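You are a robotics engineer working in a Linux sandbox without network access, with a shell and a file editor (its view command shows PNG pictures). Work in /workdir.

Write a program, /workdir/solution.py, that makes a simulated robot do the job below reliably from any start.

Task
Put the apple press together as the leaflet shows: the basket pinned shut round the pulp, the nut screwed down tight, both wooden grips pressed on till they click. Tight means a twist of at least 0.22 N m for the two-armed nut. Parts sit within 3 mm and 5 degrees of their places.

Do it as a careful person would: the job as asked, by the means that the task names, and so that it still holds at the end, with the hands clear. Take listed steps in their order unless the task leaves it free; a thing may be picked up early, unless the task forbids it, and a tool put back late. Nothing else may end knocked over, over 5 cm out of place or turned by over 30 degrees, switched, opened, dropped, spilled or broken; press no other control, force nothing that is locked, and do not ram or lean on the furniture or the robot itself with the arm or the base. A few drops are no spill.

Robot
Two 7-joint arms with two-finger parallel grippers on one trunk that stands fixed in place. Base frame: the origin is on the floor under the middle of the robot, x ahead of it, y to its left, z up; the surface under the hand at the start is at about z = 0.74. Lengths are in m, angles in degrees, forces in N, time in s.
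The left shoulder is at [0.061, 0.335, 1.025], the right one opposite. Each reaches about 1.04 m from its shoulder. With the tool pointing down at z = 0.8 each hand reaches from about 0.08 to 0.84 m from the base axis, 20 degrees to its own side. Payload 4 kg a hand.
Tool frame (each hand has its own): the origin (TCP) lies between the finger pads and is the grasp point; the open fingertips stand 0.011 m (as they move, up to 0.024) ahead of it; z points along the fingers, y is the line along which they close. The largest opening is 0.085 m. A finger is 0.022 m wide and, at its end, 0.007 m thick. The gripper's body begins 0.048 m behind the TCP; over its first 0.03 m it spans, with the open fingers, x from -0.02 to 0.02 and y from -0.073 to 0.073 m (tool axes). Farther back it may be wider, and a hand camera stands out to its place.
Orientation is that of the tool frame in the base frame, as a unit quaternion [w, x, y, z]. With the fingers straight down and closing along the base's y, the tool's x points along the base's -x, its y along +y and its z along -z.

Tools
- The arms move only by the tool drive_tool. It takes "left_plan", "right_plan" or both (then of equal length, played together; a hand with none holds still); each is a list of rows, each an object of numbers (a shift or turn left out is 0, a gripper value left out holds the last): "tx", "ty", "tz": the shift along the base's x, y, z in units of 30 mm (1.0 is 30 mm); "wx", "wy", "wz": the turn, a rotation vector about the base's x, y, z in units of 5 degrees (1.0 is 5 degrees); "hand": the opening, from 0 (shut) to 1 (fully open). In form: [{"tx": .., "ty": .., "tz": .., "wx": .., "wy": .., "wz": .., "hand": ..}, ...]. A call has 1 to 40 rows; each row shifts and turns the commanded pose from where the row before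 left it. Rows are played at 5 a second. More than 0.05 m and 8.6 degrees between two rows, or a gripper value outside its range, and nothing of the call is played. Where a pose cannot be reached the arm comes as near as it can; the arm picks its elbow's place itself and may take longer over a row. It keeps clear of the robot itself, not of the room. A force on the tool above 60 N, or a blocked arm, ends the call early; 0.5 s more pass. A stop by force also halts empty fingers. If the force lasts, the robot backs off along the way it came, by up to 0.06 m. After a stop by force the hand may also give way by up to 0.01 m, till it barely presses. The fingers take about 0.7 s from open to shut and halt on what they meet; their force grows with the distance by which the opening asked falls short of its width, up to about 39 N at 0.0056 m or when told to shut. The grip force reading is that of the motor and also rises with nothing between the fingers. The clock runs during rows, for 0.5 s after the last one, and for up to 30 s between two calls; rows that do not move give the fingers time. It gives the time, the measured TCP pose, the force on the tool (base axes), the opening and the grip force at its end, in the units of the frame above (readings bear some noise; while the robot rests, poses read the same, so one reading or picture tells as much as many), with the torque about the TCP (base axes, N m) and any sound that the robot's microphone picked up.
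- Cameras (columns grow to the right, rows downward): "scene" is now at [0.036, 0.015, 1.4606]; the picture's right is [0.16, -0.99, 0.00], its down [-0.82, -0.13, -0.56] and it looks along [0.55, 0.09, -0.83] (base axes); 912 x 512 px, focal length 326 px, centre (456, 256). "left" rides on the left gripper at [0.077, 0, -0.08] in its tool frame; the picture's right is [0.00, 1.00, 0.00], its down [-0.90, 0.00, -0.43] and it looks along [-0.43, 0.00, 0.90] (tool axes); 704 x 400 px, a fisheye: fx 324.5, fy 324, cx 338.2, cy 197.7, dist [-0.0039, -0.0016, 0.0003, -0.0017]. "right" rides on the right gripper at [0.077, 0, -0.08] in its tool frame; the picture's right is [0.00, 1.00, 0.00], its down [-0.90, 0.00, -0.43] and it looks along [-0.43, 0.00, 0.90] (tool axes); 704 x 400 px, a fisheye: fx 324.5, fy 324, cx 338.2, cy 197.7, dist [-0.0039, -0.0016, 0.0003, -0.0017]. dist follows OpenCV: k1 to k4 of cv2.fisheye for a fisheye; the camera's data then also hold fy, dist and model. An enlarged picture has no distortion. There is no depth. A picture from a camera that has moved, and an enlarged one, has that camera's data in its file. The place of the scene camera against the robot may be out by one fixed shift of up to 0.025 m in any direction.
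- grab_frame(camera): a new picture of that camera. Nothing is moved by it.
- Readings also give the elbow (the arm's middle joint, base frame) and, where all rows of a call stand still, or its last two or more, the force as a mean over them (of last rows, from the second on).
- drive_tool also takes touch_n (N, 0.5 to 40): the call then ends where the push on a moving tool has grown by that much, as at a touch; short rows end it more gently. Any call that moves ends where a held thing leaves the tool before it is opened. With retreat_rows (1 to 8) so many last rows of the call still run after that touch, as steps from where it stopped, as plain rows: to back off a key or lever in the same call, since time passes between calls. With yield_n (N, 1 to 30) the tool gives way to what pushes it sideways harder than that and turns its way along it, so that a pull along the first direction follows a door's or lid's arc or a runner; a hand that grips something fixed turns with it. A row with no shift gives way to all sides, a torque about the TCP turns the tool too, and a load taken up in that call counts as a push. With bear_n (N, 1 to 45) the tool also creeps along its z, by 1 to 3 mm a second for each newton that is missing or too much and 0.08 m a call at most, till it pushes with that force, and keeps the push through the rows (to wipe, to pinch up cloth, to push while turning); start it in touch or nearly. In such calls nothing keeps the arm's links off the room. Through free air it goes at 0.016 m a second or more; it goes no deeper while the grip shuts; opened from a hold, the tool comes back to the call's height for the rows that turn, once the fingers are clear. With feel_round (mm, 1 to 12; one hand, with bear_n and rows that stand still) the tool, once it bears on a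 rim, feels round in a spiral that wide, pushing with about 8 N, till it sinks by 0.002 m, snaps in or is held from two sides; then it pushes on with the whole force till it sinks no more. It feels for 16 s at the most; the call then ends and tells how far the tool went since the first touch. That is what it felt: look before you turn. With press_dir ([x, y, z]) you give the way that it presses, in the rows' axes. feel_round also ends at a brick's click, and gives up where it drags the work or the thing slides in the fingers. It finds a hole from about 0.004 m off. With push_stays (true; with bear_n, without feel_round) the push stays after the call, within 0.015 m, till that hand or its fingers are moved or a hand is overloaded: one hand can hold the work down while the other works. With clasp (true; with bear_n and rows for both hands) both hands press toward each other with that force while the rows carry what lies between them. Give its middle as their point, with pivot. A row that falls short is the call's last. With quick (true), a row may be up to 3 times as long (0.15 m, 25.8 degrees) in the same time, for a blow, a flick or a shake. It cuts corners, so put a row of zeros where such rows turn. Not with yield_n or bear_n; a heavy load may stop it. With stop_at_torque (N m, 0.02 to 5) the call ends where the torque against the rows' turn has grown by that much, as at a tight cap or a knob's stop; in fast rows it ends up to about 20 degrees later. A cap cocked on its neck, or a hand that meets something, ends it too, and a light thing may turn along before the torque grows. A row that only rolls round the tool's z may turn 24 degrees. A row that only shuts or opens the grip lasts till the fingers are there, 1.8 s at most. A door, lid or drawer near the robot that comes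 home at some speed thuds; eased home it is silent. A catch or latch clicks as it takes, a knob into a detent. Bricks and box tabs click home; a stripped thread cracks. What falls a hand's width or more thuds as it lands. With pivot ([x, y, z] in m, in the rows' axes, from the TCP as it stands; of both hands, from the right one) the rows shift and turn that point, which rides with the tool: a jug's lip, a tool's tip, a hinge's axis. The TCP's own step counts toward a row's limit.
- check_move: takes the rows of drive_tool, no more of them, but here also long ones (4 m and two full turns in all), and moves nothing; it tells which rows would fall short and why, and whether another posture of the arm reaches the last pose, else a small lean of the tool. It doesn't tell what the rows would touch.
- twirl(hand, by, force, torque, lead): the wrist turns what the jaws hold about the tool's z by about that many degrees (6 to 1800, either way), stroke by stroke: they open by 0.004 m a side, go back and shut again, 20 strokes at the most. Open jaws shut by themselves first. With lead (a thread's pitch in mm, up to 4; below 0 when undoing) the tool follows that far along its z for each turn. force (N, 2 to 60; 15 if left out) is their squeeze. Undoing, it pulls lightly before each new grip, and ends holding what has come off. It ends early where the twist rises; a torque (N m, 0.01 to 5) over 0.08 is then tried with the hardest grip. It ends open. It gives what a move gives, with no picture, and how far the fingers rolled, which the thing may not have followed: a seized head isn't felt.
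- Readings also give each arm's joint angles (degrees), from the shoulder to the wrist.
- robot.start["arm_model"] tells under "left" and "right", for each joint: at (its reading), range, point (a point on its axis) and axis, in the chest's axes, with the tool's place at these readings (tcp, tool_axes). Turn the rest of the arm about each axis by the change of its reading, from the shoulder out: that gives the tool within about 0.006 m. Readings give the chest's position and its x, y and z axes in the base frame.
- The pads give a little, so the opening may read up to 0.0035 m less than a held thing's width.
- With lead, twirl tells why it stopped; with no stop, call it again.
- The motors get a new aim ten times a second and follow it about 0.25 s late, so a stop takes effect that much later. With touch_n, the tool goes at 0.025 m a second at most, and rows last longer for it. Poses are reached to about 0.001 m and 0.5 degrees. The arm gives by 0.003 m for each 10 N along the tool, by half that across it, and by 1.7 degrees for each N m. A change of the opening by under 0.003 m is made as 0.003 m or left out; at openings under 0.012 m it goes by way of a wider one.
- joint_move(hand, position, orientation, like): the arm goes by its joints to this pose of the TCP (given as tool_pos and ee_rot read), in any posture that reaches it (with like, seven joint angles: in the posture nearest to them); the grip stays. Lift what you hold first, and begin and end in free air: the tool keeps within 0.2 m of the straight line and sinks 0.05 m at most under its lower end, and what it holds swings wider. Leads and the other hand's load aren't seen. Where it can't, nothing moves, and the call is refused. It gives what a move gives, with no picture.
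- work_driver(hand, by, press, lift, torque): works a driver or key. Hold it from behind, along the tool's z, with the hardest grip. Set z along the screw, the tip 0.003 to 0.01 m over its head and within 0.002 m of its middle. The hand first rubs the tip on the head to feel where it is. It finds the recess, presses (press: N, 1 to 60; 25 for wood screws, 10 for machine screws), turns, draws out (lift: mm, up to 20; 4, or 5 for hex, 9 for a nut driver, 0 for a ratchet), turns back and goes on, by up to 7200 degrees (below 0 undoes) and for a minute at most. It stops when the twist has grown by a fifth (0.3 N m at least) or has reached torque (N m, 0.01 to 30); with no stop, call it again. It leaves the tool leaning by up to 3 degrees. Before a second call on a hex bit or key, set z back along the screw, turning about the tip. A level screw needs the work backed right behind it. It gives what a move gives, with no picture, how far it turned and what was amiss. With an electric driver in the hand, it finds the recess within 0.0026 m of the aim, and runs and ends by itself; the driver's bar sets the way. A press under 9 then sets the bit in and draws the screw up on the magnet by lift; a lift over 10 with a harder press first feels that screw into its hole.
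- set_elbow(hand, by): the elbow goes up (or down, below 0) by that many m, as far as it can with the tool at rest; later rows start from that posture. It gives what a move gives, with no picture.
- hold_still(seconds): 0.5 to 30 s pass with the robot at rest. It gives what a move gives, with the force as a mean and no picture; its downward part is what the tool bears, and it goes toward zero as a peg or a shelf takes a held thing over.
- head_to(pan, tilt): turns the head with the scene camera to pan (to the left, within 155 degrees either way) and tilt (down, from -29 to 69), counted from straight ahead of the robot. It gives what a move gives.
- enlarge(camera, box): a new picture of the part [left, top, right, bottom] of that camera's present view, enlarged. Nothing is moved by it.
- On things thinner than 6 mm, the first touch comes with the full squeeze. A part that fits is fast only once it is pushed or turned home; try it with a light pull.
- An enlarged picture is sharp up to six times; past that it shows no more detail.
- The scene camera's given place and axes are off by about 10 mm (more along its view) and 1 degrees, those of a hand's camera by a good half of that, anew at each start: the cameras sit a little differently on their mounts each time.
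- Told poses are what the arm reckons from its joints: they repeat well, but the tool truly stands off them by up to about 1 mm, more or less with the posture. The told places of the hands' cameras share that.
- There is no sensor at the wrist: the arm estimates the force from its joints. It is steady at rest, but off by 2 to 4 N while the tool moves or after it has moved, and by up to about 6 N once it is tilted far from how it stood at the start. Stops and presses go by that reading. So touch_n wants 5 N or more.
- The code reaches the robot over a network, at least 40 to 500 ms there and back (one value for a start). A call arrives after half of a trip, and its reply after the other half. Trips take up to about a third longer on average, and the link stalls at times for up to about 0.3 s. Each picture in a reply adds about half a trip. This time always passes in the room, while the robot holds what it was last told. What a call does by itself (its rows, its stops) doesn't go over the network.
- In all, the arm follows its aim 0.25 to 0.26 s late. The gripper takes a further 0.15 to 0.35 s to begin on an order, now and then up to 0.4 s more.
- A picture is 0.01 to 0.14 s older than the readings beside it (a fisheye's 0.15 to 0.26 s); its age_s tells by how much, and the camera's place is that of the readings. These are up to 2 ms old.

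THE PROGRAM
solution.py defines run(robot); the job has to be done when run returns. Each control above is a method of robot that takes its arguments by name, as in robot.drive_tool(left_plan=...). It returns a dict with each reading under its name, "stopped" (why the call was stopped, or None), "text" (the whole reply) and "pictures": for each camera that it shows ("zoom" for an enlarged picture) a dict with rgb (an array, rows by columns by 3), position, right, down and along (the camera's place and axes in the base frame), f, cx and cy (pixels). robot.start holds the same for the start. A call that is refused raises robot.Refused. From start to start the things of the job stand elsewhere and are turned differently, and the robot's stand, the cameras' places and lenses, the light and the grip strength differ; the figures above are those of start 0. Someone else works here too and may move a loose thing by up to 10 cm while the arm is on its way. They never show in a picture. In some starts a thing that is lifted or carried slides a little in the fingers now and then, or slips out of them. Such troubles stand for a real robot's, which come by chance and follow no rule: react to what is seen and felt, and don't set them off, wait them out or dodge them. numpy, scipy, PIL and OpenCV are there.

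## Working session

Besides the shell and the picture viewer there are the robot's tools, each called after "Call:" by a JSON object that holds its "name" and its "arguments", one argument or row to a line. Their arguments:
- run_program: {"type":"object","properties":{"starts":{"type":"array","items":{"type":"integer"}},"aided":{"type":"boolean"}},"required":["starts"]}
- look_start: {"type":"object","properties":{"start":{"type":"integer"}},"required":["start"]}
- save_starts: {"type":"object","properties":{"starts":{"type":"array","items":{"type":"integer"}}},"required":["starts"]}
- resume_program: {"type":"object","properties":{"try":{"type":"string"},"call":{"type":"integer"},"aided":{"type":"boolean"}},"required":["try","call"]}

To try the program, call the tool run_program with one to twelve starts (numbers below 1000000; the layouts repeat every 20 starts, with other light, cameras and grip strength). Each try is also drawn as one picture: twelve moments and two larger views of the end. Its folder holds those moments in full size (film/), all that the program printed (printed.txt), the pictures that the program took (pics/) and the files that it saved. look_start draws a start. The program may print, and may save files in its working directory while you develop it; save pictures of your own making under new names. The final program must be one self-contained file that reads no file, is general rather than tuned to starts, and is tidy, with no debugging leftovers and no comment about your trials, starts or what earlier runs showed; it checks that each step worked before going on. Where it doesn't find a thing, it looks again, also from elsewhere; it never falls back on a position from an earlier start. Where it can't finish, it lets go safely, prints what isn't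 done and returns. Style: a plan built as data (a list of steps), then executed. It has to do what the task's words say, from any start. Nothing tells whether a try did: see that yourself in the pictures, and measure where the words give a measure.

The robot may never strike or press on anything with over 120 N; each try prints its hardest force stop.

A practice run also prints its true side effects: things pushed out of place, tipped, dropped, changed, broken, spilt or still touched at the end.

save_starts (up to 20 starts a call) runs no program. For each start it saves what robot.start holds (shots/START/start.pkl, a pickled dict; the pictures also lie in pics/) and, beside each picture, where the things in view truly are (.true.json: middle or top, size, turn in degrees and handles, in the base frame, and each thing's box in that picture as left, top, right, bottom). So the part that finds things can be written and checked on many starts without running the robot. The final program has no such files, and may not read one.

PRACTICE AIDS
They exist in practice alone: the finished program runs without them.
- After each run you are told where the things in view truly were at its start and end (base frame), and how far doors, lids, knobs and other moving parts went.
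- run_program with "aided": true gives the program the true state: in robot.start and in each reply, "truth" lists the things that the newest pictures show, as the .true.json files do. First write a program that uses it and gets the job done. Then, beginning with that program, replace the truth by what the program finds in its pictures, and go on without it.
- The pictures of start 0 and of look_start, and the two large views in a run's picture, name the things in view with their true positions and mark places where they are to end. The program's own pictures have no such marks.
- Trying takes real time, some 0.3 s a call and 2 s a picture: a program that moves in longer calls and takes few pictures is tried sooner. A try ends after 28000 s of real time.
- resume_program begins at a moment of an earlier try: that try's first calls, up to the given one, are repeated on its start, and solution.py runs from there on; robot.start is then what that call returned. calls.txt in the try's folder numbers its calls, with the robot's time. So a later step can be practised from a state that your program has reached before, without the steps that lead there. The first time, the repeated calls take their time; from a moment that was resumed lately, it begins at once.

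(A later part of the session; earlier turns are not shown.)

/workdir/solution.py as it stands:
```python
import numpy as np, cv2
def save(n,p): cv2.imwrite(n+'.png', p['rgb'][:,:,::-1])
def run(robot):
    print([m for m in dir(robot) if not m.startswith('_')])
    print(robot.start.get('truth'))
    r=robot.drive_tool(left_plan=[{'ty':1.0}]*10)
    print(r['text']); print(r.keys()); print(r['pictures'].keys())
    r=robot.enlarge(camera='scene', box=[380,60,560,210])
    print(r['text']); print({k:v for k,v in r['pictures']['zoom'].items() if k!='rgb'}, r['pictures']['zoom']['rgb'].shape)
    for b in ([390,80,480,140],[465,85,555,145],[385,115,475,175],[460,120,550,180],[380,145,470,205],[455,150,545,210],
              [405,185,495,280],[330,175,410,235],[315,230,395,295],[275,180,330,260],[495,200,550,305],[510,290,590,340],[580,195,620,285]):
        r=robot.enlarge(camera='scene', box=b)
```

View /workdir/runs/002_start0/film.png

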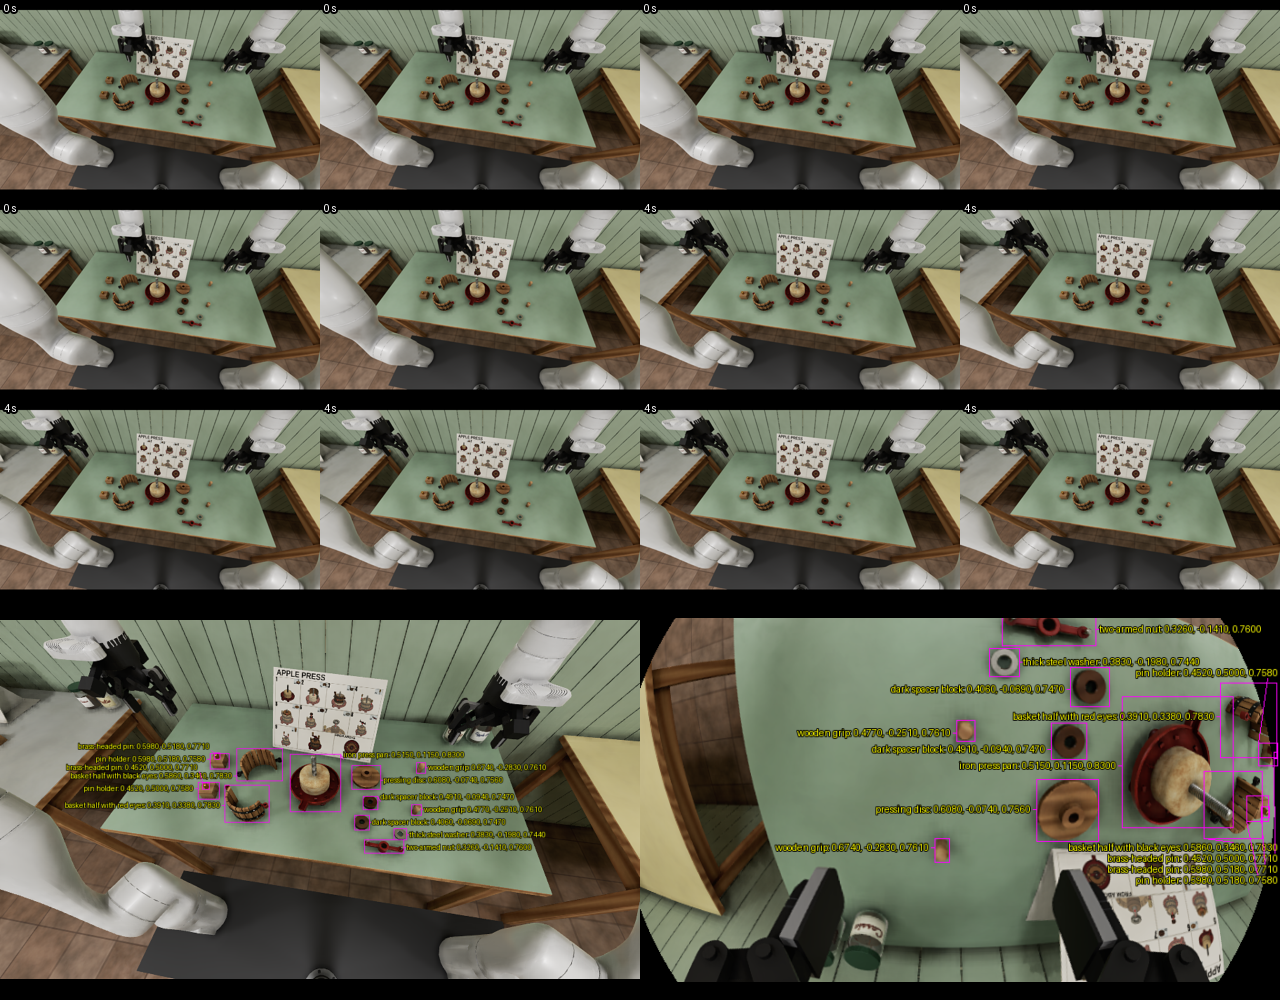

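```bash
cd /workdir/runs/002_start0/pics; python3 -c "
import cv2,numpy as np
I=lambda i:cv2.imread(f'{i:03d}_zoom.png')
cv2.imwrite('/tmp/a.png',np.vstack([np.hstack([I(3),I(4)]),np.hstack([I(5),I(6)]),np.hstack([I(7),I(8)])]))
cv2.imwrite('/tmp/b.png',np.vstack([np.hstack([I(9),I(10)]),np.hstack([I(11),I(12)]),np.hstack([I(13),I(14)])]))
"
```

```text
(no output)
```

View /workdir/runs/002_start0/pics/002_zoom.png

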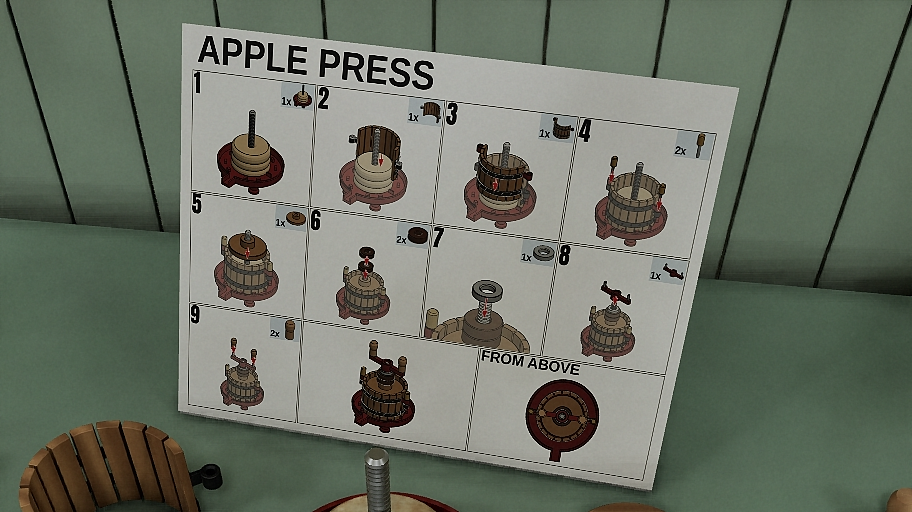

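View /tmp/a.png

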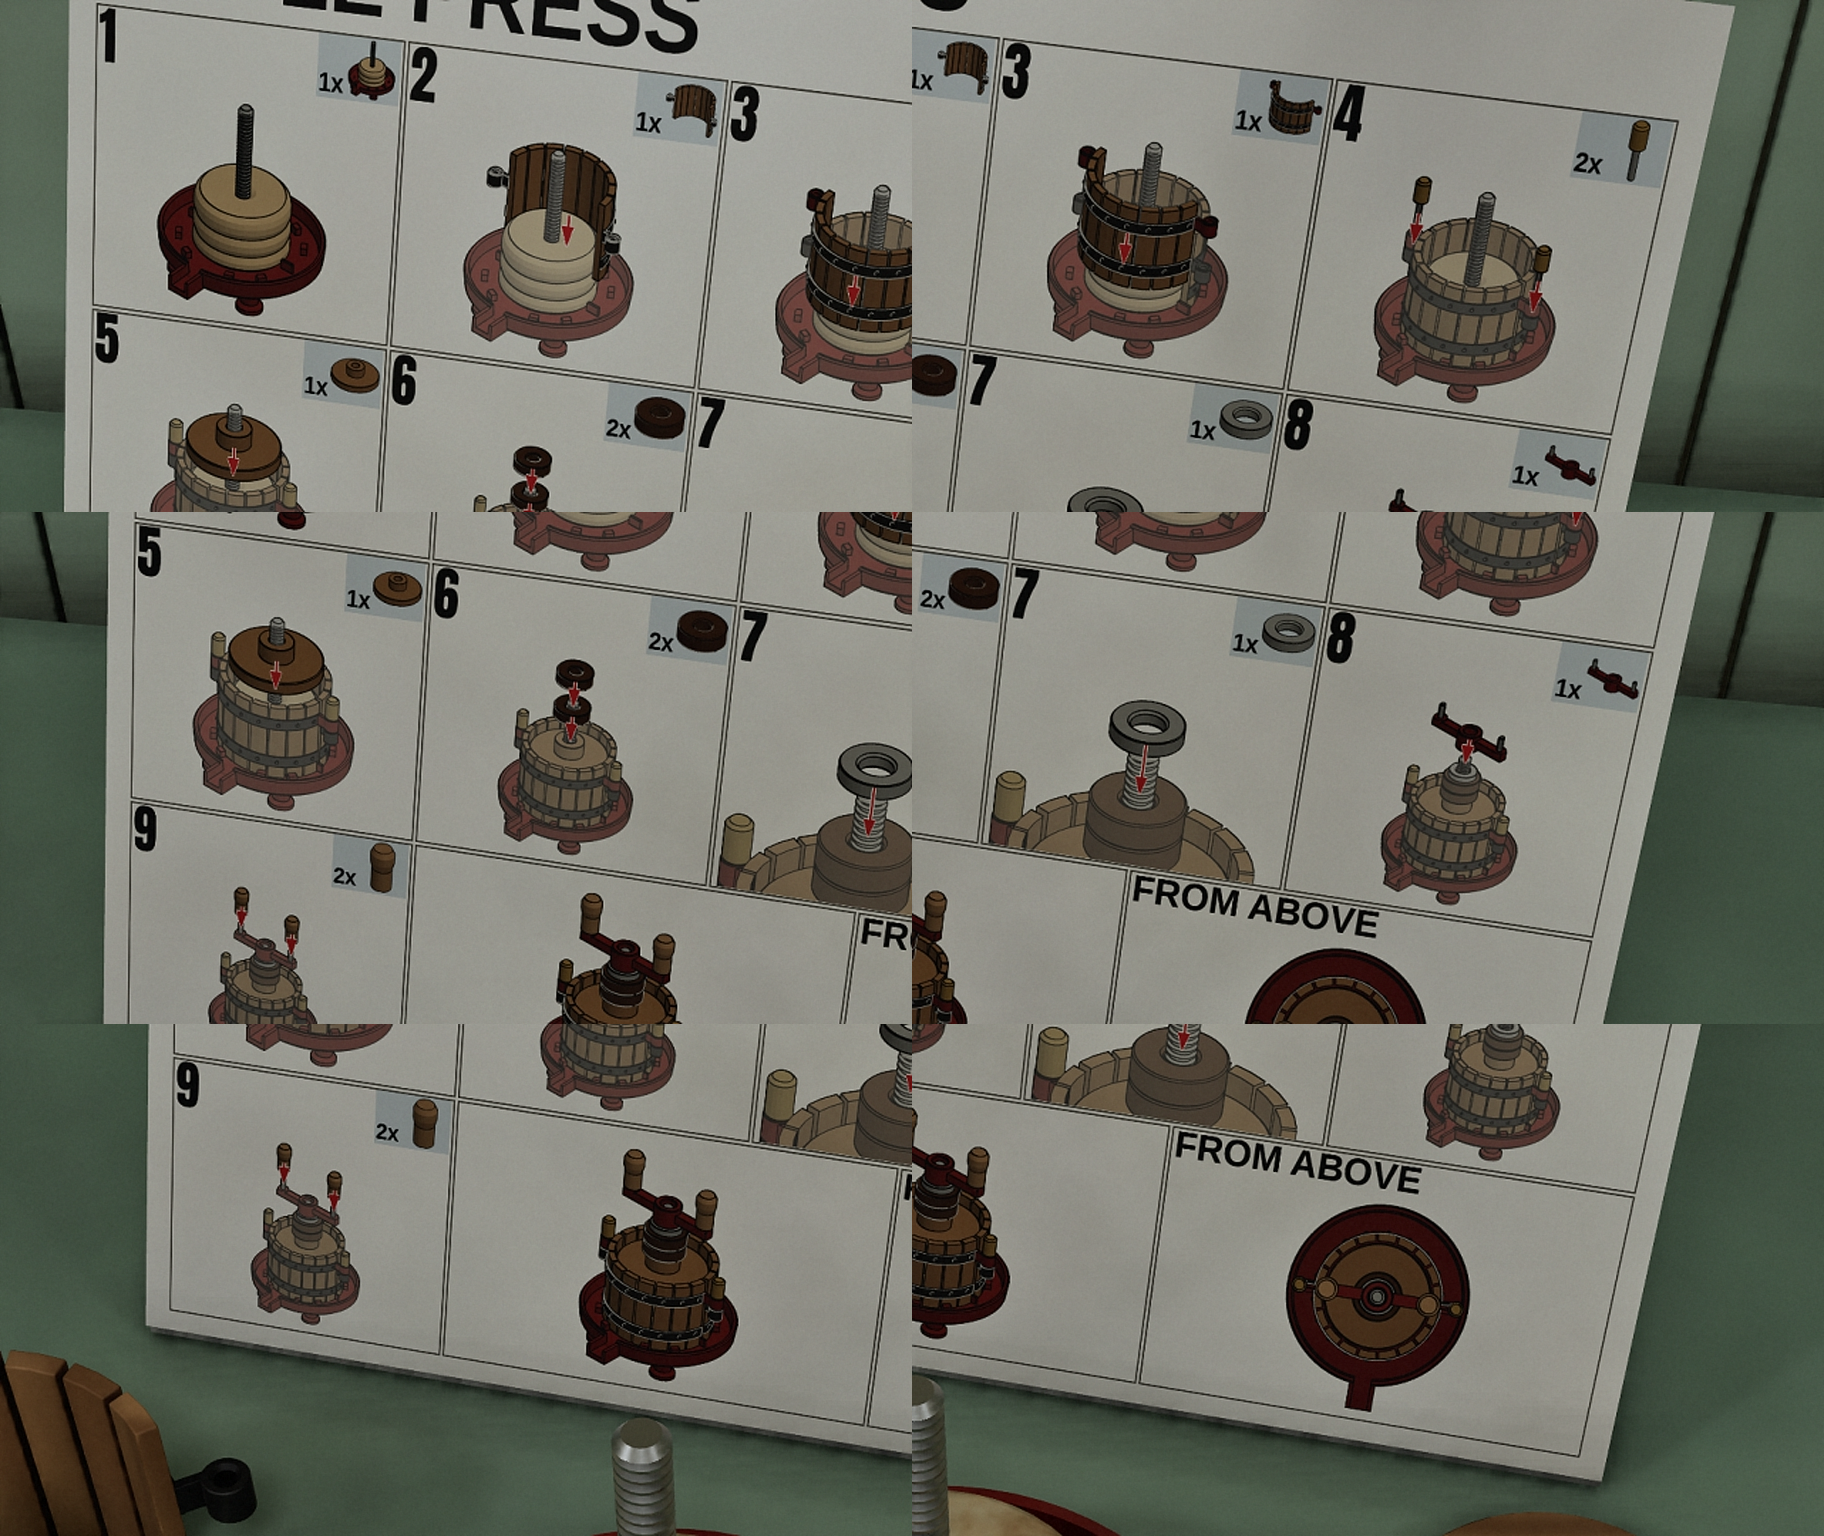

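View /tmp/b.png

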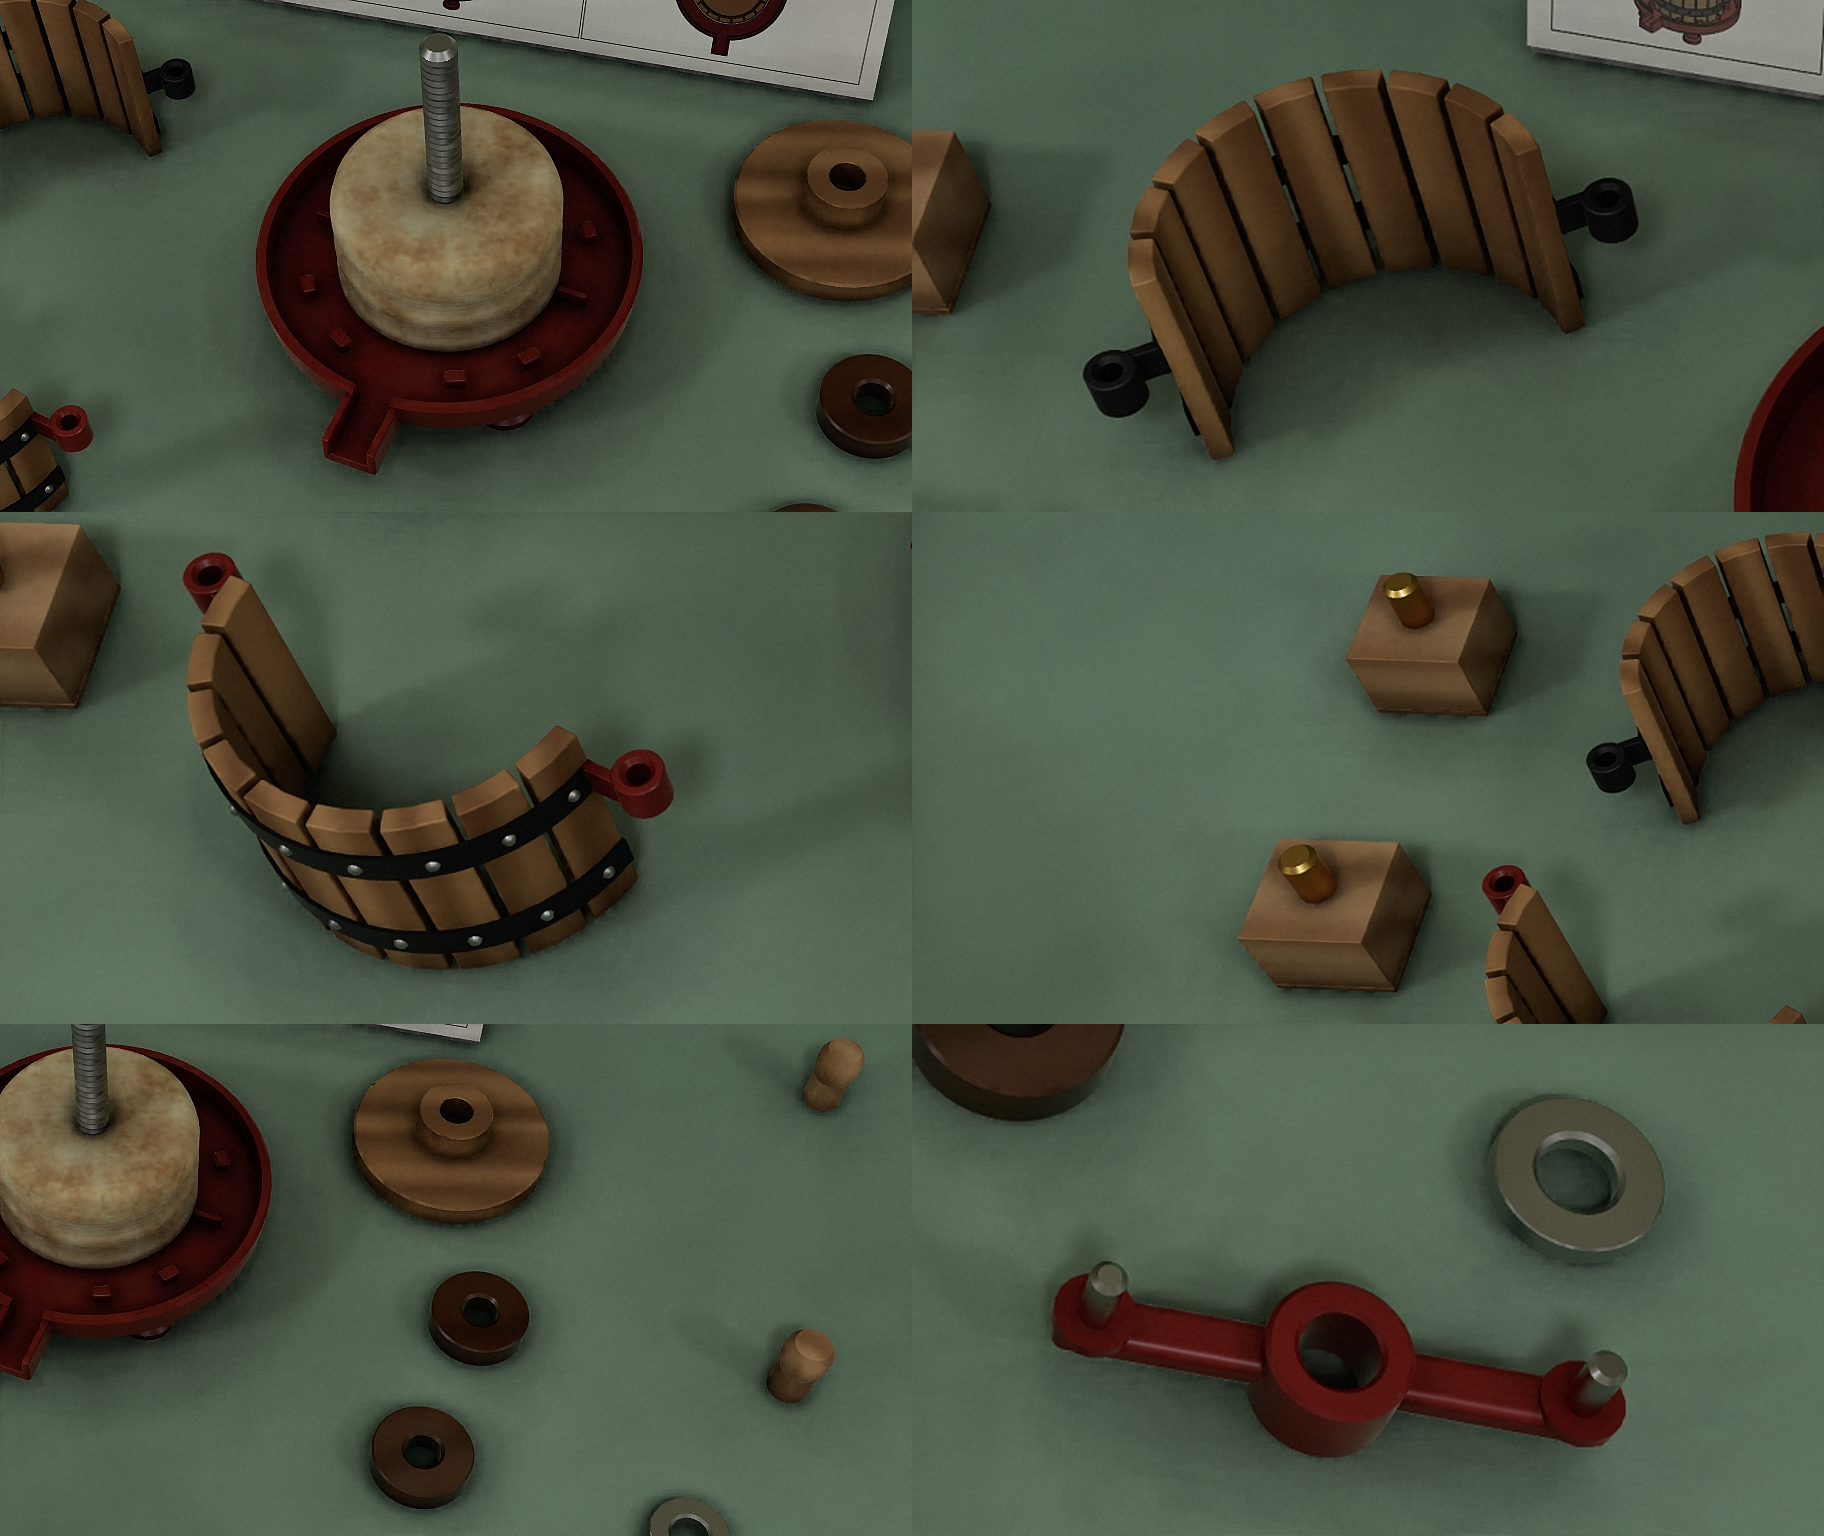

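```bash
mkdir -p /workdir/dev; cd /workdir/dev; cat > base0.py <<'E'
import numpy as np, cv2, pickle
from scipy.spatial.transform import Rotation as Rot
np.set_printoptions(precision=4,suppress=True,linewidth=200)
DOWN=np.diag([-1.,1,-1])
def Rz(a): return Rot.from_euler('z',a,degrees=True).as_matrix()
def Ry(a): return Rot.from_euler('y',a,degrees=True).as_matrix()
def Rx(a): return Rot.from_euler('x',a,degrees=True).as_matrix()
def ori(yaw,pitch=0,roll=0): return Rz(yaw)@DOWN@Ry(pitch)@Rx(roll)
class Bot:
    def __init__(s,robot):
        s.robot=robot; s.r=robot.start; s.shots=[]; s.truth=robot.start.get('truth')
    def call(s,name,**k):
        r=getattr(s.robot,name)(**k)
        if 'left_tool_pos' in r: s.r=r
        if r.get('truth'): s.truth=r['truth']
        return r
    def pose(s,h):
        q=s.r[h+'_ee_rot']; return np.array(s.r[h+'_tool_pos']),Rot.from_quat([*q[1:],q[0]]).as_matrix()
    def move(s,h,p=None,R=None,step=0.04,turn=8.,grip=None,still=0,**k):
        p0,R0=s.pose(h)
        p=p0 if p is None else np.array(p,float); R=R0 if R is None else R
        w=Rot.from_matrix(R@R0.T).as_rotvec(degrees=True); d=p-p0
        n=max(1,int(np.ceil(np.linalg.norm(d)/step)),int(np.ceil(np.linalg.norm(w)/turn)))
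        row=dict(tx=d[0]/n/.03,ty=d[1]/n/.03,tz=d[2]/n/.03,wx=w[0]/n/5,wy=w[1]/n/5,wz=w[2]/n/5)
        row={a:float(b) for a,b in row.items()}
        if grip is not None: row['hand']=grip/0.085
        rows=[row]*n+[{'tx':0.}]*still
        for i in range(0,len(rows),40):
            r=s.call('drive_tool',**{h+'_plan':rows[i:i+40]},**k)
            if r['stopped']: break
        s.show(h,'move',p)
        return r
    def show(s,h,tag='',p=None):
        r=s.r; q,R=s.pose(h)
        extra=[l for l in r['text'].split('\n') if not l.startswith(('left_','right_','chest','head','time_s','left joints','right joints'))]
        print(f"{r['time_s']:6.1f} {tag} {h[0]} {q} err {'' if p is None else np.round((q-p)*1000,1)} yaw {np.degrees(np.arctan2(-R[1,0],-R[0,0])):.1f} F {r[h+'_ft_force']} M {r[h+'_moment']} w {r[h+'_grip_width']} gf {r[h+'_grasp_force']} j {r[h+'_joint angles']} stop {r['stopped']} {extra}")
    def grip(s,h,w):
        r=s.call('drive_tool',**{h+'_plan':[{'hand':w/0.085}]}); s.show(h,'grip'); return r
    def shot(s,cam,box=None,tag=''):
        r=s.call('grab_frame',camera=cam) if box is None else s.call('enlarge',camera=cam,box=[int(b) for b in box])
        p=dict(r['pictures'][cam if box is None else 'zoom']); p['cam']=cam; p['tag']=tag
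        if cam!='scene': p['tool']=s.pose(cam)
        s.shots.append(p); return p
    def dump(s): pickle.dump(s.shots,open('shots.pkl','wb'))
    def thing(s,name,i=0): return [t for t in s.truth if name in t['name']][i]
E
cat > e1.py <<'E'
def run(robot):
    b=Bot(robot); C=np.array([0.515,0.115,0.])
    b.move('right',[0.45,-0.35,1.1])
    for yaw,dx,z,pitch in [(0,0,1.05,0),(45,0,1.0,0),(90,0,1.05,0),(135,0,1.0,0),(180,-.03,1.05,0),(225,0,1.0,0),(270,0,1.05,0)]:
        b.move('left',C+[dx,0,z],ori(yaw,pitch),still=2)
        b.shot('left'); b.shot('left',[140,90,540,390])
    b.move('left',C+[-0.05,0.1,1.1],ori(180)); b.move('left',C+[-0.05,0.1,1.1],ori(90))
    for P in ([0.586,0.346,0],[0.391,0.338,0],[0.452,0.5,0]):
      for yaw in (90,0,180):
        if yaw==180: b.move('left',None,ori(90))
        b.move('left',np.array(P)+[0,0,0.92],ori(yaw),still=2)
        b.shot('left'); b.shot('left',[140,90,540,390])
    b.dump()
E
cat base0.py e1.py > ../solution.py
```

```text
(no output)
```

Call:
{"name": "run_program", "arguments": {
  "starts": [0]
}}

```text
start 0: the program ran to its end; ended at 63 s after 54 calls; force stops 0; side effects: none; picture: runs/003_start0/film.png
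truly, at the start (base frame, m): iron press pan middle [0.515, 0.115, 0.83], turned -103.0 degrees; basket half with black eyes middle [0.586, 0.346, 0.783], turned -56.0 degrees; basket half with red eyes middle [0.391, 0.338, 0.783], turned 71.0 degrees; pressing disc middle [0.608, -0.074, 0.756], turned -81.0 degrees; thick steel washer middle [0.383, -0.198, 0.744], turned -112.0 degrees; brass-headed pin middle [0.452, 0.5, 0.771], turned -84.0 degrees; dark spacer block middle [0.406, -0.069, 0.747], turned -63.0 degrees; brass-headed pin middle [0.598, 0.518, 0.771], turned -84.0 degrees; dark spacer block middle [0.491, -0.094, 0.747], turned -72.0 degrees; two-armed nut middle [0.326, -0.141, 0.76], turned -93.0 degrees; wooden grip middle [0.477, -0.251, 0.761], turned -78.0 degrees; wooden grip middle [0.674, -0.283, 0.761], turned -125.0 degrees
truly, at the end (base frame, m): iron press pan middle [0.515, 0.115, 0.83], turned -103.0 degrees; basket half with black eyes middle [0.586, 0.346, 0.783], turned -56.0 degrees; basket half with red eyes middle [0.391, 0.338, 0.783], turned 71.0 degrees; pressing disc middle [0.608, -0.074, 0.756], turned -81.0 degrees; thick steel washer middle [0.383, -0.198, 0.744], turned -112.0 degrees; brass-headed pin middle [0.452, 0.5, 0.771], turned -84.0 degrees; dark spacer block middle [0.406, -0.069, 0.747], turned -63.0 degrees; brass-headed pin middle [0.598, 0.518, 0.771], turned -84.0 degrees; dark spacer block middle [0.491, -0.094, 0.747], turned -72.0 degrees; two-armed nut middle [0.326, -0.141, 0.76], turned -93.0 degrees; wooden grip middle [0.477, -0.251, 0.761], turned -78.0 degrees; wooden grip middle [0.674, -0.283, 0.761], turned -125.0 degrees; pin holder middle [0.452, 0.5, 0.758], turned -84.0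 degrees; pin holder middle [0.598, 0.518, 0.758], turned -84.0 degrees
0.5] yaw -179.7 F [0.1, -2.2, -0.4] M [0.32, 0.05, 0.05] w 0.0852 gf 0.1 j [31.9, 14.8, 22.0, 80.0, -5.5, 86.2, -10.7] stop None []
  23.0 move l [0.4658 0.2155 1.1007] err [0.8 0.5 0.7] yaw 90.0 F [0.9, 0.5, -0.6] M [0.04, 0.17, 0.01] w 0.0852 gf 0.0 j [22.2, 14.6, 9.0, 79.5, -2.3, 85.9, 76.7] stop None []
  25.4 move l [0.586  0.3463 0.9199] err [ 0.   0.3 -0.1] yaw 90.0 F [1.5, 0.8, -0.7] M [-0.15, 0.21, 0.05] w 0.0852 gf 0.0 j [4.9, 35.6, 11.7, 80.8, -7.6, 64.5, 98.0] stop None []
  28.9 move l [0.5863 0.346  0.9203] err [0.3 0.  0.3] yaw 0.0 F [2.5, -0.9, -0.5] M [0.26, 0.46, -0.07] w 0.0852 gf 0.0 j [-11.3, 36.6, -16.1, 80.3, 10.5, 64.4, 173.7] stop None []
  32.0 move l [0.5863 0.3462 0.9204] err [0.  0.2 0.1] yaw 90.0 F [1.2, -1.1, 0.3] M [0.26, 0.17, -0.02] w 0.0852 gf 0.1 j [-1.0, 35.5, 1.5, 80.4, -0.9, 64.3, 92.6] stop None []
  35.3 move l [0.5864 0.3458 0.9198] err [ 0.4 -0.2 -0.2] yaw 179.8 F [1.0, 0.2, -1.0] M [-0.02, 0.24, -0.06] w 0.0852 gf 0.2 j [12.1, 36.5, 23.9, 81.3, -15.4, 65.4, 14.3] stop None []
  38.9 move l [0.3904 0.3392 0.92  ] err [-0.6  1.2  0. ] yaw 90.2 F [0.1, -1.0, -1.3] M [0.34, -0.02, 0.01] w 0.0852 gf 0.0 j [1.6, 12.7, 4.1, 118.2, -1.2, 49.2, 93.0] stop None []
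  42.5 move l [0.3907 0.3371 0.9205] err [-0.3 -0.9  0.5] yaw 0.2 F [1.5, -0.5, -2.1] M [0.08, 0.24, 0.07] w 0.0852 gf 0.1 j [-17.7, 13.8, -19.2, 117.7, 5.7, 49.2, 175.0] stop None []
  45.6 move l [0.3904 0.3377 0.9202] err [-0.3  0.6 -0.3] yaw 89.8 F [1.1, -0.8, -0.6] M [0.14, 0.19, 0.03] w 0.0852 gf 0.2 j [-5.0, 12.8, -3.8, 118.0, 0.8, 49.1, 91.0] stop None []
  49.0 move l [0.3904 0.3378 0.92  ] err [-0.6 -0.2  0. ] yaw 179.9 F [0.6, -0.4, 0.5] M [0.15, 0.17, 0.13] w 0.0852 gf 0.0 j [7.6, 12.7, 11.0, 118.3, -3.1, 49.4, 5.3] stop None []
  52.5 move l [0.4514 0.4998 0.9197] err [-0.6 -0.2 -0.3] yaw 89.8 F [0.3, 0.6, 0.3] M [-0.02, 0.05, 0.12] w 0.0852 gf 0.1 j [-25.1, 23.9, -2.0, 101.2, 0.9, 55.1, 112.9] stop None []
  56.0 move l [0.4518 0.4995 0.9201] err [-0.2 -0.5  0.1] yaw -0.0 F [2.4, 0.4, -0.4] M [-0.06, 0.34, 0.03] w 0.0852 gf 0.1 j [-57.6, 33.8, -52.1, 99.9, 30.0, 61.5, 175.3] stop None []
  59.2 move l [0.452  0.4996 0.9209] err [0.2 0.1 0.8] yaw 90.3 F [-0.3, -0.5, -0.6] M [0.0, -0.01, -0.09] w 0.0852 gf 0.0 j [-44.5, 27.0, -30.0, 100.4, 15.9, 56.8, 98.1] stop None []
  62.5 move l [0.4516 0.5    0.9192] err [-0.4  0.  -0.8] yaw 179.7 F [0.8, -1.3, -2.0] M [0.29, 0.18, 0.03] w 0.0852 gf 0.1 j [-28.7, 24.0, -7.1, 101.3, 3.7, 54.7, 20.3] stop None []
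```

```bash
cd /workdir; ls runs/003_start0; cat > dev/sheet.py <<'E'
import sys,pickle,cv2,numpy as np,glob
def load(run):
    return pickle.load(open(glob.glob(f'/workdir/runs/{int(run):03d}_*/shots.pkl')[0],'rb'))
def sheet(ims,cols,out='/tmp/a.png',w=704,h=400):
    ims=[cv2.resize(np.ascontiguousarray(i),(w,h),interpolation=cv2.INTER_AREA) for i in ims]
    while len(ims)%cols: ims.append(np.zeros_like(ims[0]))
    cv2.imwrite(out,np.vstack([np.hstack(ims[i:i+cols]) for i in range(0,len(ims),cols)])[:,:,::-1])
if __name__=='__main__':
    S=load(sys.argv[1]); idx=[int(i) for i in sys.argv[3].split(',')] if len(sys.argv)>3 else range(len(S))
    sheet([S[i]['rgb'] for i in idx],int(sys.argv[2]))
E
python3 dev/sheet.py 3 2 0,1,4,5,15,21; python3 -c "
import sys;sys.path.insert(0,'dev')
from sheet import *
S=load(3)
for i in (0,1): print({k:v for k,v in S[i].items() if k!='rgb'},S[i]['rgb'].shape)
import json
for i in range(6): print([ (j['f'],j.get('fy'),j['cx'],j['cy'],j.get('dist')) for j in [json.load(open(f'shots/{i}/pics/000_{c}.json')) for c in ('left','right','scene')]])
"
```

```text
calls.txt
film
film.png
pics
printed.txt
shots.pkl
solution.py
{'position': array([0.4379, 0.1139, 1.1296]), 'right': array([-1.e-03,  1.e+00,  3.e-04]), 'down': array([9.024e-01, 7.000e-04, 4.309e-01]), 'along': array([ 4.309e-01,  7.000e-04, -9.024e-01]), 'f': 324.5, 'cx': 338.2, 'cy': 197.7, 'fy': 324.0, 'dist': array([-0.0039, -0.0016,  0.0003, -0.0017]), 'model': 'fisheye', 'age_s': 0.239, 'cam': 'left', 'tag': '', 'tool': (array([0.5153, 0.1149, 1.0494]), array([[-0.999998, -0.002   ,  0.      ],
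       [-0.002   ,  0.999998,  0.      ],
       [-0.      ,  0.      , -1.      ]]))} (400, 704, 3)
{'position': array([0.4379, 0.1139, 1.1296]), 'right': array([-1.e-03,  1.e+00,  3.e-04]), 'down': array([9.024e-01, 7.000e-04, 4.309e-01]), 'along': array([ 4.309e-01,  6.000e-04, -9.024e-01]), 'f': 421.4, 'cx': 347.5, 'cy': 266.6, 'age_s': 0.229, 'cam': 'left', 'tag': '', 'tool': (array([0.5153, 0.1149, 1.0494]), array([[-0.999998, -0.002   ,  0.      ],
       [-0.002   ,  0.999998,  0.      ],
       [-0.      ,  0.      , -1.      ]]))} (704, 704, 3)
[(324.5, 324.0, 338.2, 197.7, [-0.0039, -0.0016, 0.0003, -0.0017]), (324.5, 324.0, 338.2, 197.7, [-0.0039, -0.0016, 0.0003, -0.0017]), (326.1, None, 456.0, 256.0, None)]
[(324.5, 324.0, 338.2, 197.7, [-0.0039, -0.0016, 0.0003, -0.0017]), (324.5, 324.0, 338.2, 197.7, [-0.0039, -0.0016, 0.0003, -0.0017]), (356.7, None, 456.0, 256.0, None)]
[(324.5, 324.0, 338.2, 197.7, [-0.0039, -0.0016, 0.0003, -0.0017]), (324.5, 324.0, 338.2, 197.7, [-0.0039, -0.0016, 0.0003, -0.0017]), (356.0, None, 456.0, 256.0, None)]
[(324.5, 324.0, 338.2, 197.7, [-0.0039, -0.0016, 0.0003, -0.0017]), (324.5, 324.0, 338.2, 197.7, [-0.0039, -0.0016, 0.0003, -0.0017]), (387.6, None, 456.0, 256.0, None)]
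[(324.5, 324.0, 338.2, 197.7, [-0.0039, -0.0016, 0.0003, -0.0017]), (324.5, 324.0, 338.2, 197.7, [-0.0039, -0.0016, 0.0003, -0.0017]), (352.8, None, 456.0, 256.0, None)]
[(324.5, 324.0, 338.2, 197.7, [-0.0039, -0.0016, 0.0003, -0.0017]), (324.5, 324.0, 338.2, 197.7, [-0.0039, -0.0016, 0.0003, -0.0017]), (382.0, None, 456.0, 256.0, None)]
```

View /tmp/a.png

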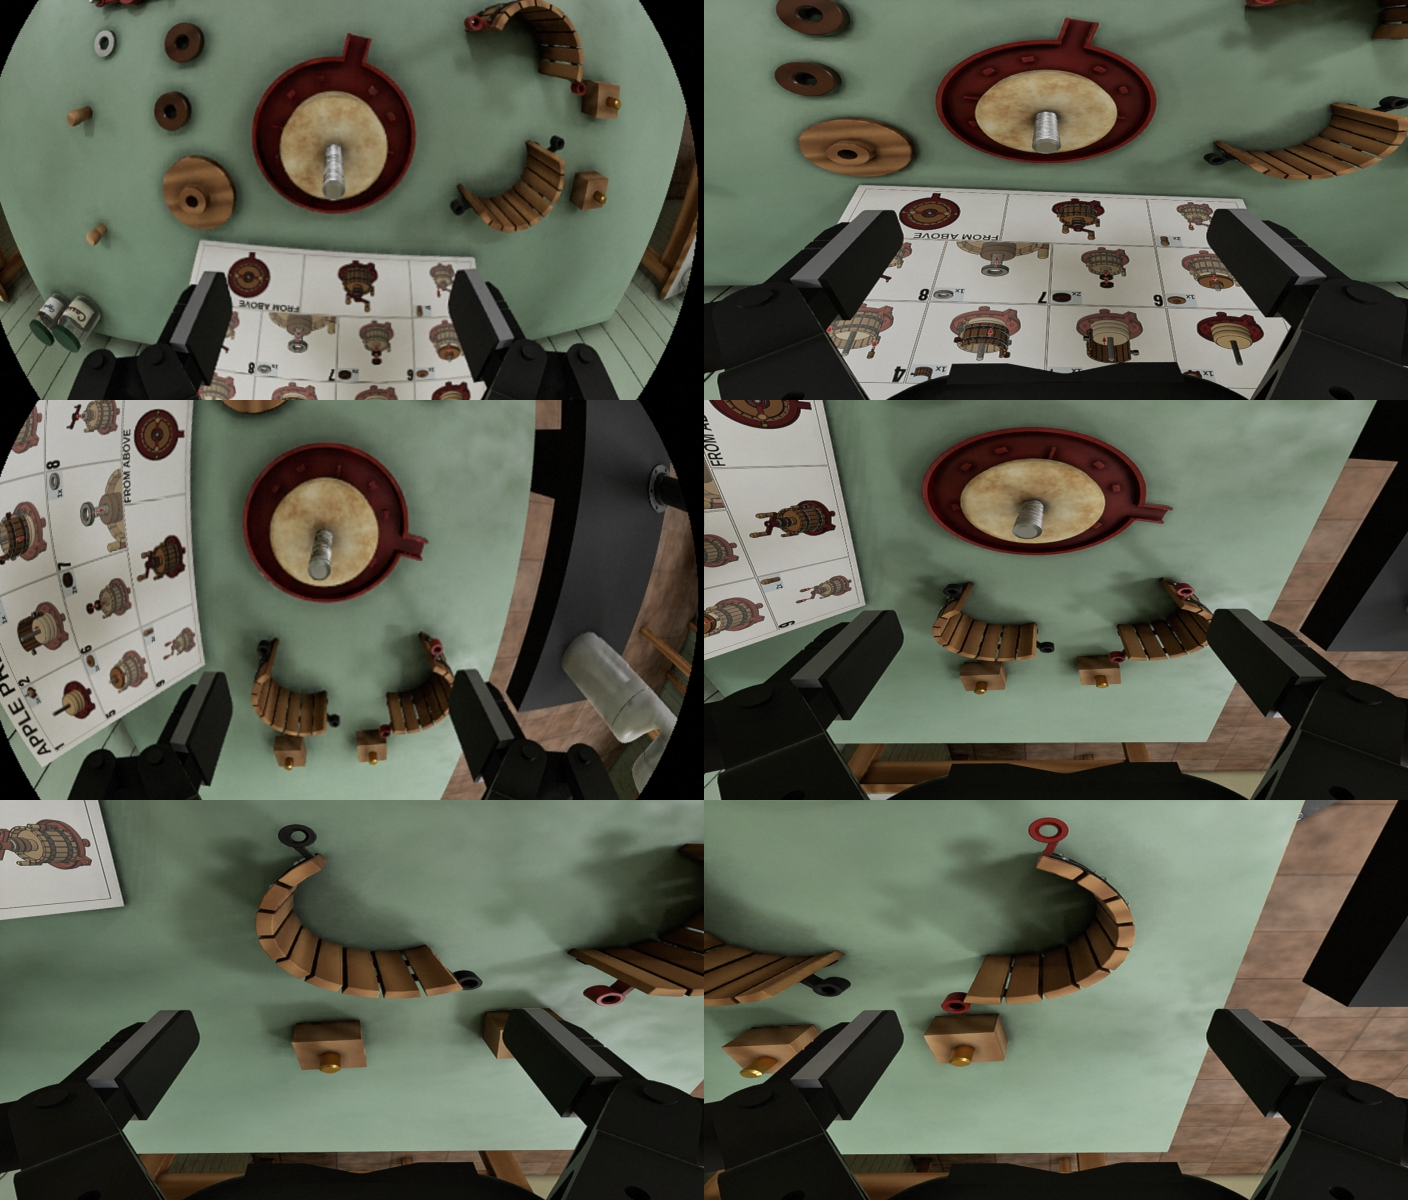

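```bash
cd /workdir/dev; cat > geo.py <<'E'
import numpy as np, cv2, pickle, glob
from scipy.spatial.transform import Rotation as Rot
from scipy.optimize import least_squares
from sheet import load, sheet
np.set_printoptions(precision=4,suppress=True,linewidth=200)
class V:
    def __init__(s,p,d=np.zeros(6)):
        s.p=p; s.rgb=p['rgb']; s.set(d)
    def set(s,d):
        p=s.p; R=np.array([p['right'],p['down'],p['along']]).T
        u,_,vt=np.linalg.svd(R); R=u@vt
        s.c=p['position']+R@d[:3]; s.R=R@Rot.from_rotvec(d[3:]).as_matrix(); return s
    def proj(s,P):
        p=s.p; q=(np.asarray(P)-s.c)@s.R
        if p.get('model')=='fisheye':
            r=np.hypot(q[...,0],q[...,1]); t=np.arctan2(r,q[...,2]); k=p['dist']
            g=t*(1+k[0]*t**2+k[1]*t**4+k[2]*t**6+k[3]*t**8)/np.maximum(r,1e-12)
        else: g=1/q[...,2]
        return np.stack([p['cx']+p['f']*q[...,0]*g,p['cy']+p.get('fy',p['f'])*q[...,1]*g],-1)
    def ray(s,uv):
        p=s.p; uv=np.asarray(uv,float); x=(uv[...,0]-p['cx'])/p['f']; y=(uv[...,1]-p['cy'])/p.get('fy',p['f'])
        if p.get('model')=='fisheye':
            rd=np.hypot(x,y); t=rd.copy(); k=p['dist']
            for _ in range(6): t=rd/(1+k[0]*t**2+k[1]*t**4+k[2]*t**6+k[3]*t**8)
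            g=np.sin(t)/np.maximum(rd,1e-12); d=np.stack([x*g,y*g,np.cos(t)],-1)
        else:
            d=np.stack([x,y,np.ones_like(x)],-1); d/=np.linalg.norm(d,axis=-1,keepdims=True)
        return d@s.R.T
    def at(s,uv,z):
        d=s.ray(uv); return s.c+d*((z-s.c[2])/d[...,2])[...,None]
    def top(s,c,z,half,n=600,yaw=0):
        g=(np.arange(n)-(n-1)/2)*2*half/n; a=np.radians(yaw)
        X,Y=g[None,:]+0*g[:,None],-g[:,None]+0*g[None,:]
        P=np.stack([c[0]+X*np.cos(a)-Y*np.sin(a),c[1]+X*np.sin(a)+Y*np.cos(a),z+0*X],-1)
        uv=s.proj(P).astype(np.float32); return cv2.remap(s.rgb,uv[...,0],uv[...,1],cv2.INTER_CUBIC)
def siftcal(S,verbose=True):
    sift=cv2.SIFT_create(1500,contrastThreshold=0.02); F=[sift.detectAndCompute(cv2.cvtColor(p['rgb'],cv2.COLOR_RGB2GRAY),None) for p in S]
    Vs=[V(p) for p in S]; M=[]; bf=cv2.BFMatcher()
    for i in range(len(S)):
        for j in range(i):
            if np.linalg.norm(Vs[i].c-Vs[j].c)<0.03: continue
            m=[a for a,b in bf.knnMatch(F[i][1],F[j][1],k=2) if a.distance<0.7*b.distance]
            if len(m)<15: continue
            a=np.array([F[i][0][x.queryIdx].pt for x in m]); b=np.array([F[j][0][x.trainIdx].pt for x in m])
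            ok=np.linalg.norm(a-b,axis=1)>4
            M.append((i,j,a[ok],b[ok]))
    def res(d):
        for v in Vs: v.set(d)
        out=[]
        for i,j,a,b in M:
            ra,rb=Vs[i].ray(a),Vs[j].ray(b); t=Vs[i].c-Vs[j].c; t=t/np.linalg.norm(t)
            n=np.cross(t,ra); n/=np.linalg.norm(n,axis=1,keepdims=True); out.append((n*rb).sum(1)*400)
        return np.concatenate(out)
    d=np.zeros(6)
    for fs in (8,2,.7): d=least_squares(res,d,loss='cauchy',f_scale=fs,x_scale=[.001]*3+[.003]*3).x
    r=res(d)
    if verbose: print(len(r),'med',np.median(abs(r)),d[:3]*1000,np.degrees(d[3:]))
    return d
E
python3 -c "
from geo import *
S=load(3)
siftcal(S[0:14:2]);siftcal(S[1:14:2]);siftcal(S[0::2]);d=siftcal(S[1::2]);np.save('d0L.npy',d)
"
```

```text
2312 med 0.914126289194106 [-0.4135 -2.903  -1.3219] [0.1712 0.2227 0.9434]
1608 med 1.910943051433478 [ -1.7882   4.6566 -16.6562] [0.2099 0.5587 0.2951]
4978 med 15.170517627532487 [-1.6699 -1.5973 -5.2928] [0.1556 0.5551 0.3269]
4404 med 46.77920648894269 [ -2.1502   9.2134 -27.4854] [0.1745 0.6127 0.2752]
```

```bash
cd /workdir/dev; cat > /tmp/a.py <<'E'
from geo import *
S=load(3)
ims=[]
for i in (0,2,4,6,8,10,12,3):
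    v=V(S[i]); im=v.top([0.515,0.115],0.775,0.125,400); 
    cv2.circle(im,(200,200),int(0.09/0.125*200),(255,255,0),1); ims.append(im)
sheet(ims,4,w=400,h=400)
E
PYTHONPATH=. python3 /tmp/a.py
```

```text
Traceback (most recent call last):
  File "/tmp/a.py", line 1, in <module>
    from geo import *
  File "/workdir/dev/geo.py", line 1, in <module>
    import numpy as np, cv2, pickle, glob
ModuleNotFoundError: No module named 'cv2'
```

View /tmp/a.png

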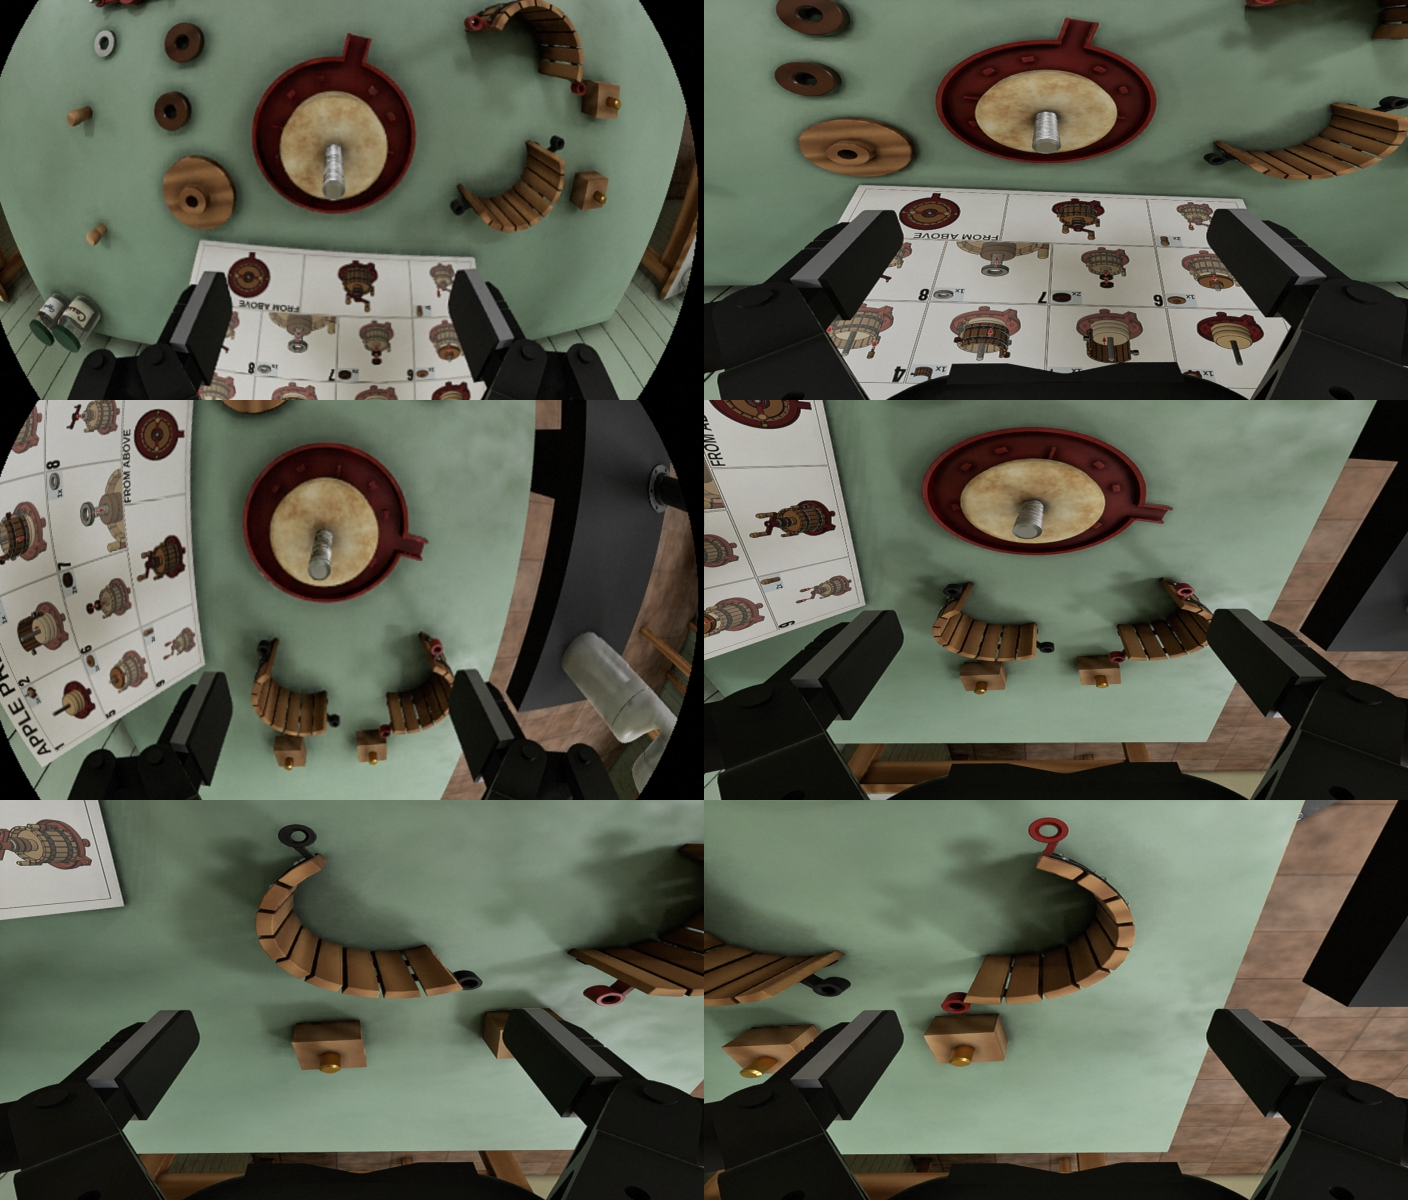

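```bash
cd /workdir/dev; echo $PYTHONPATH; cp /tmp/a.py t.py; python3 t.py
```

```text
(no output)
```

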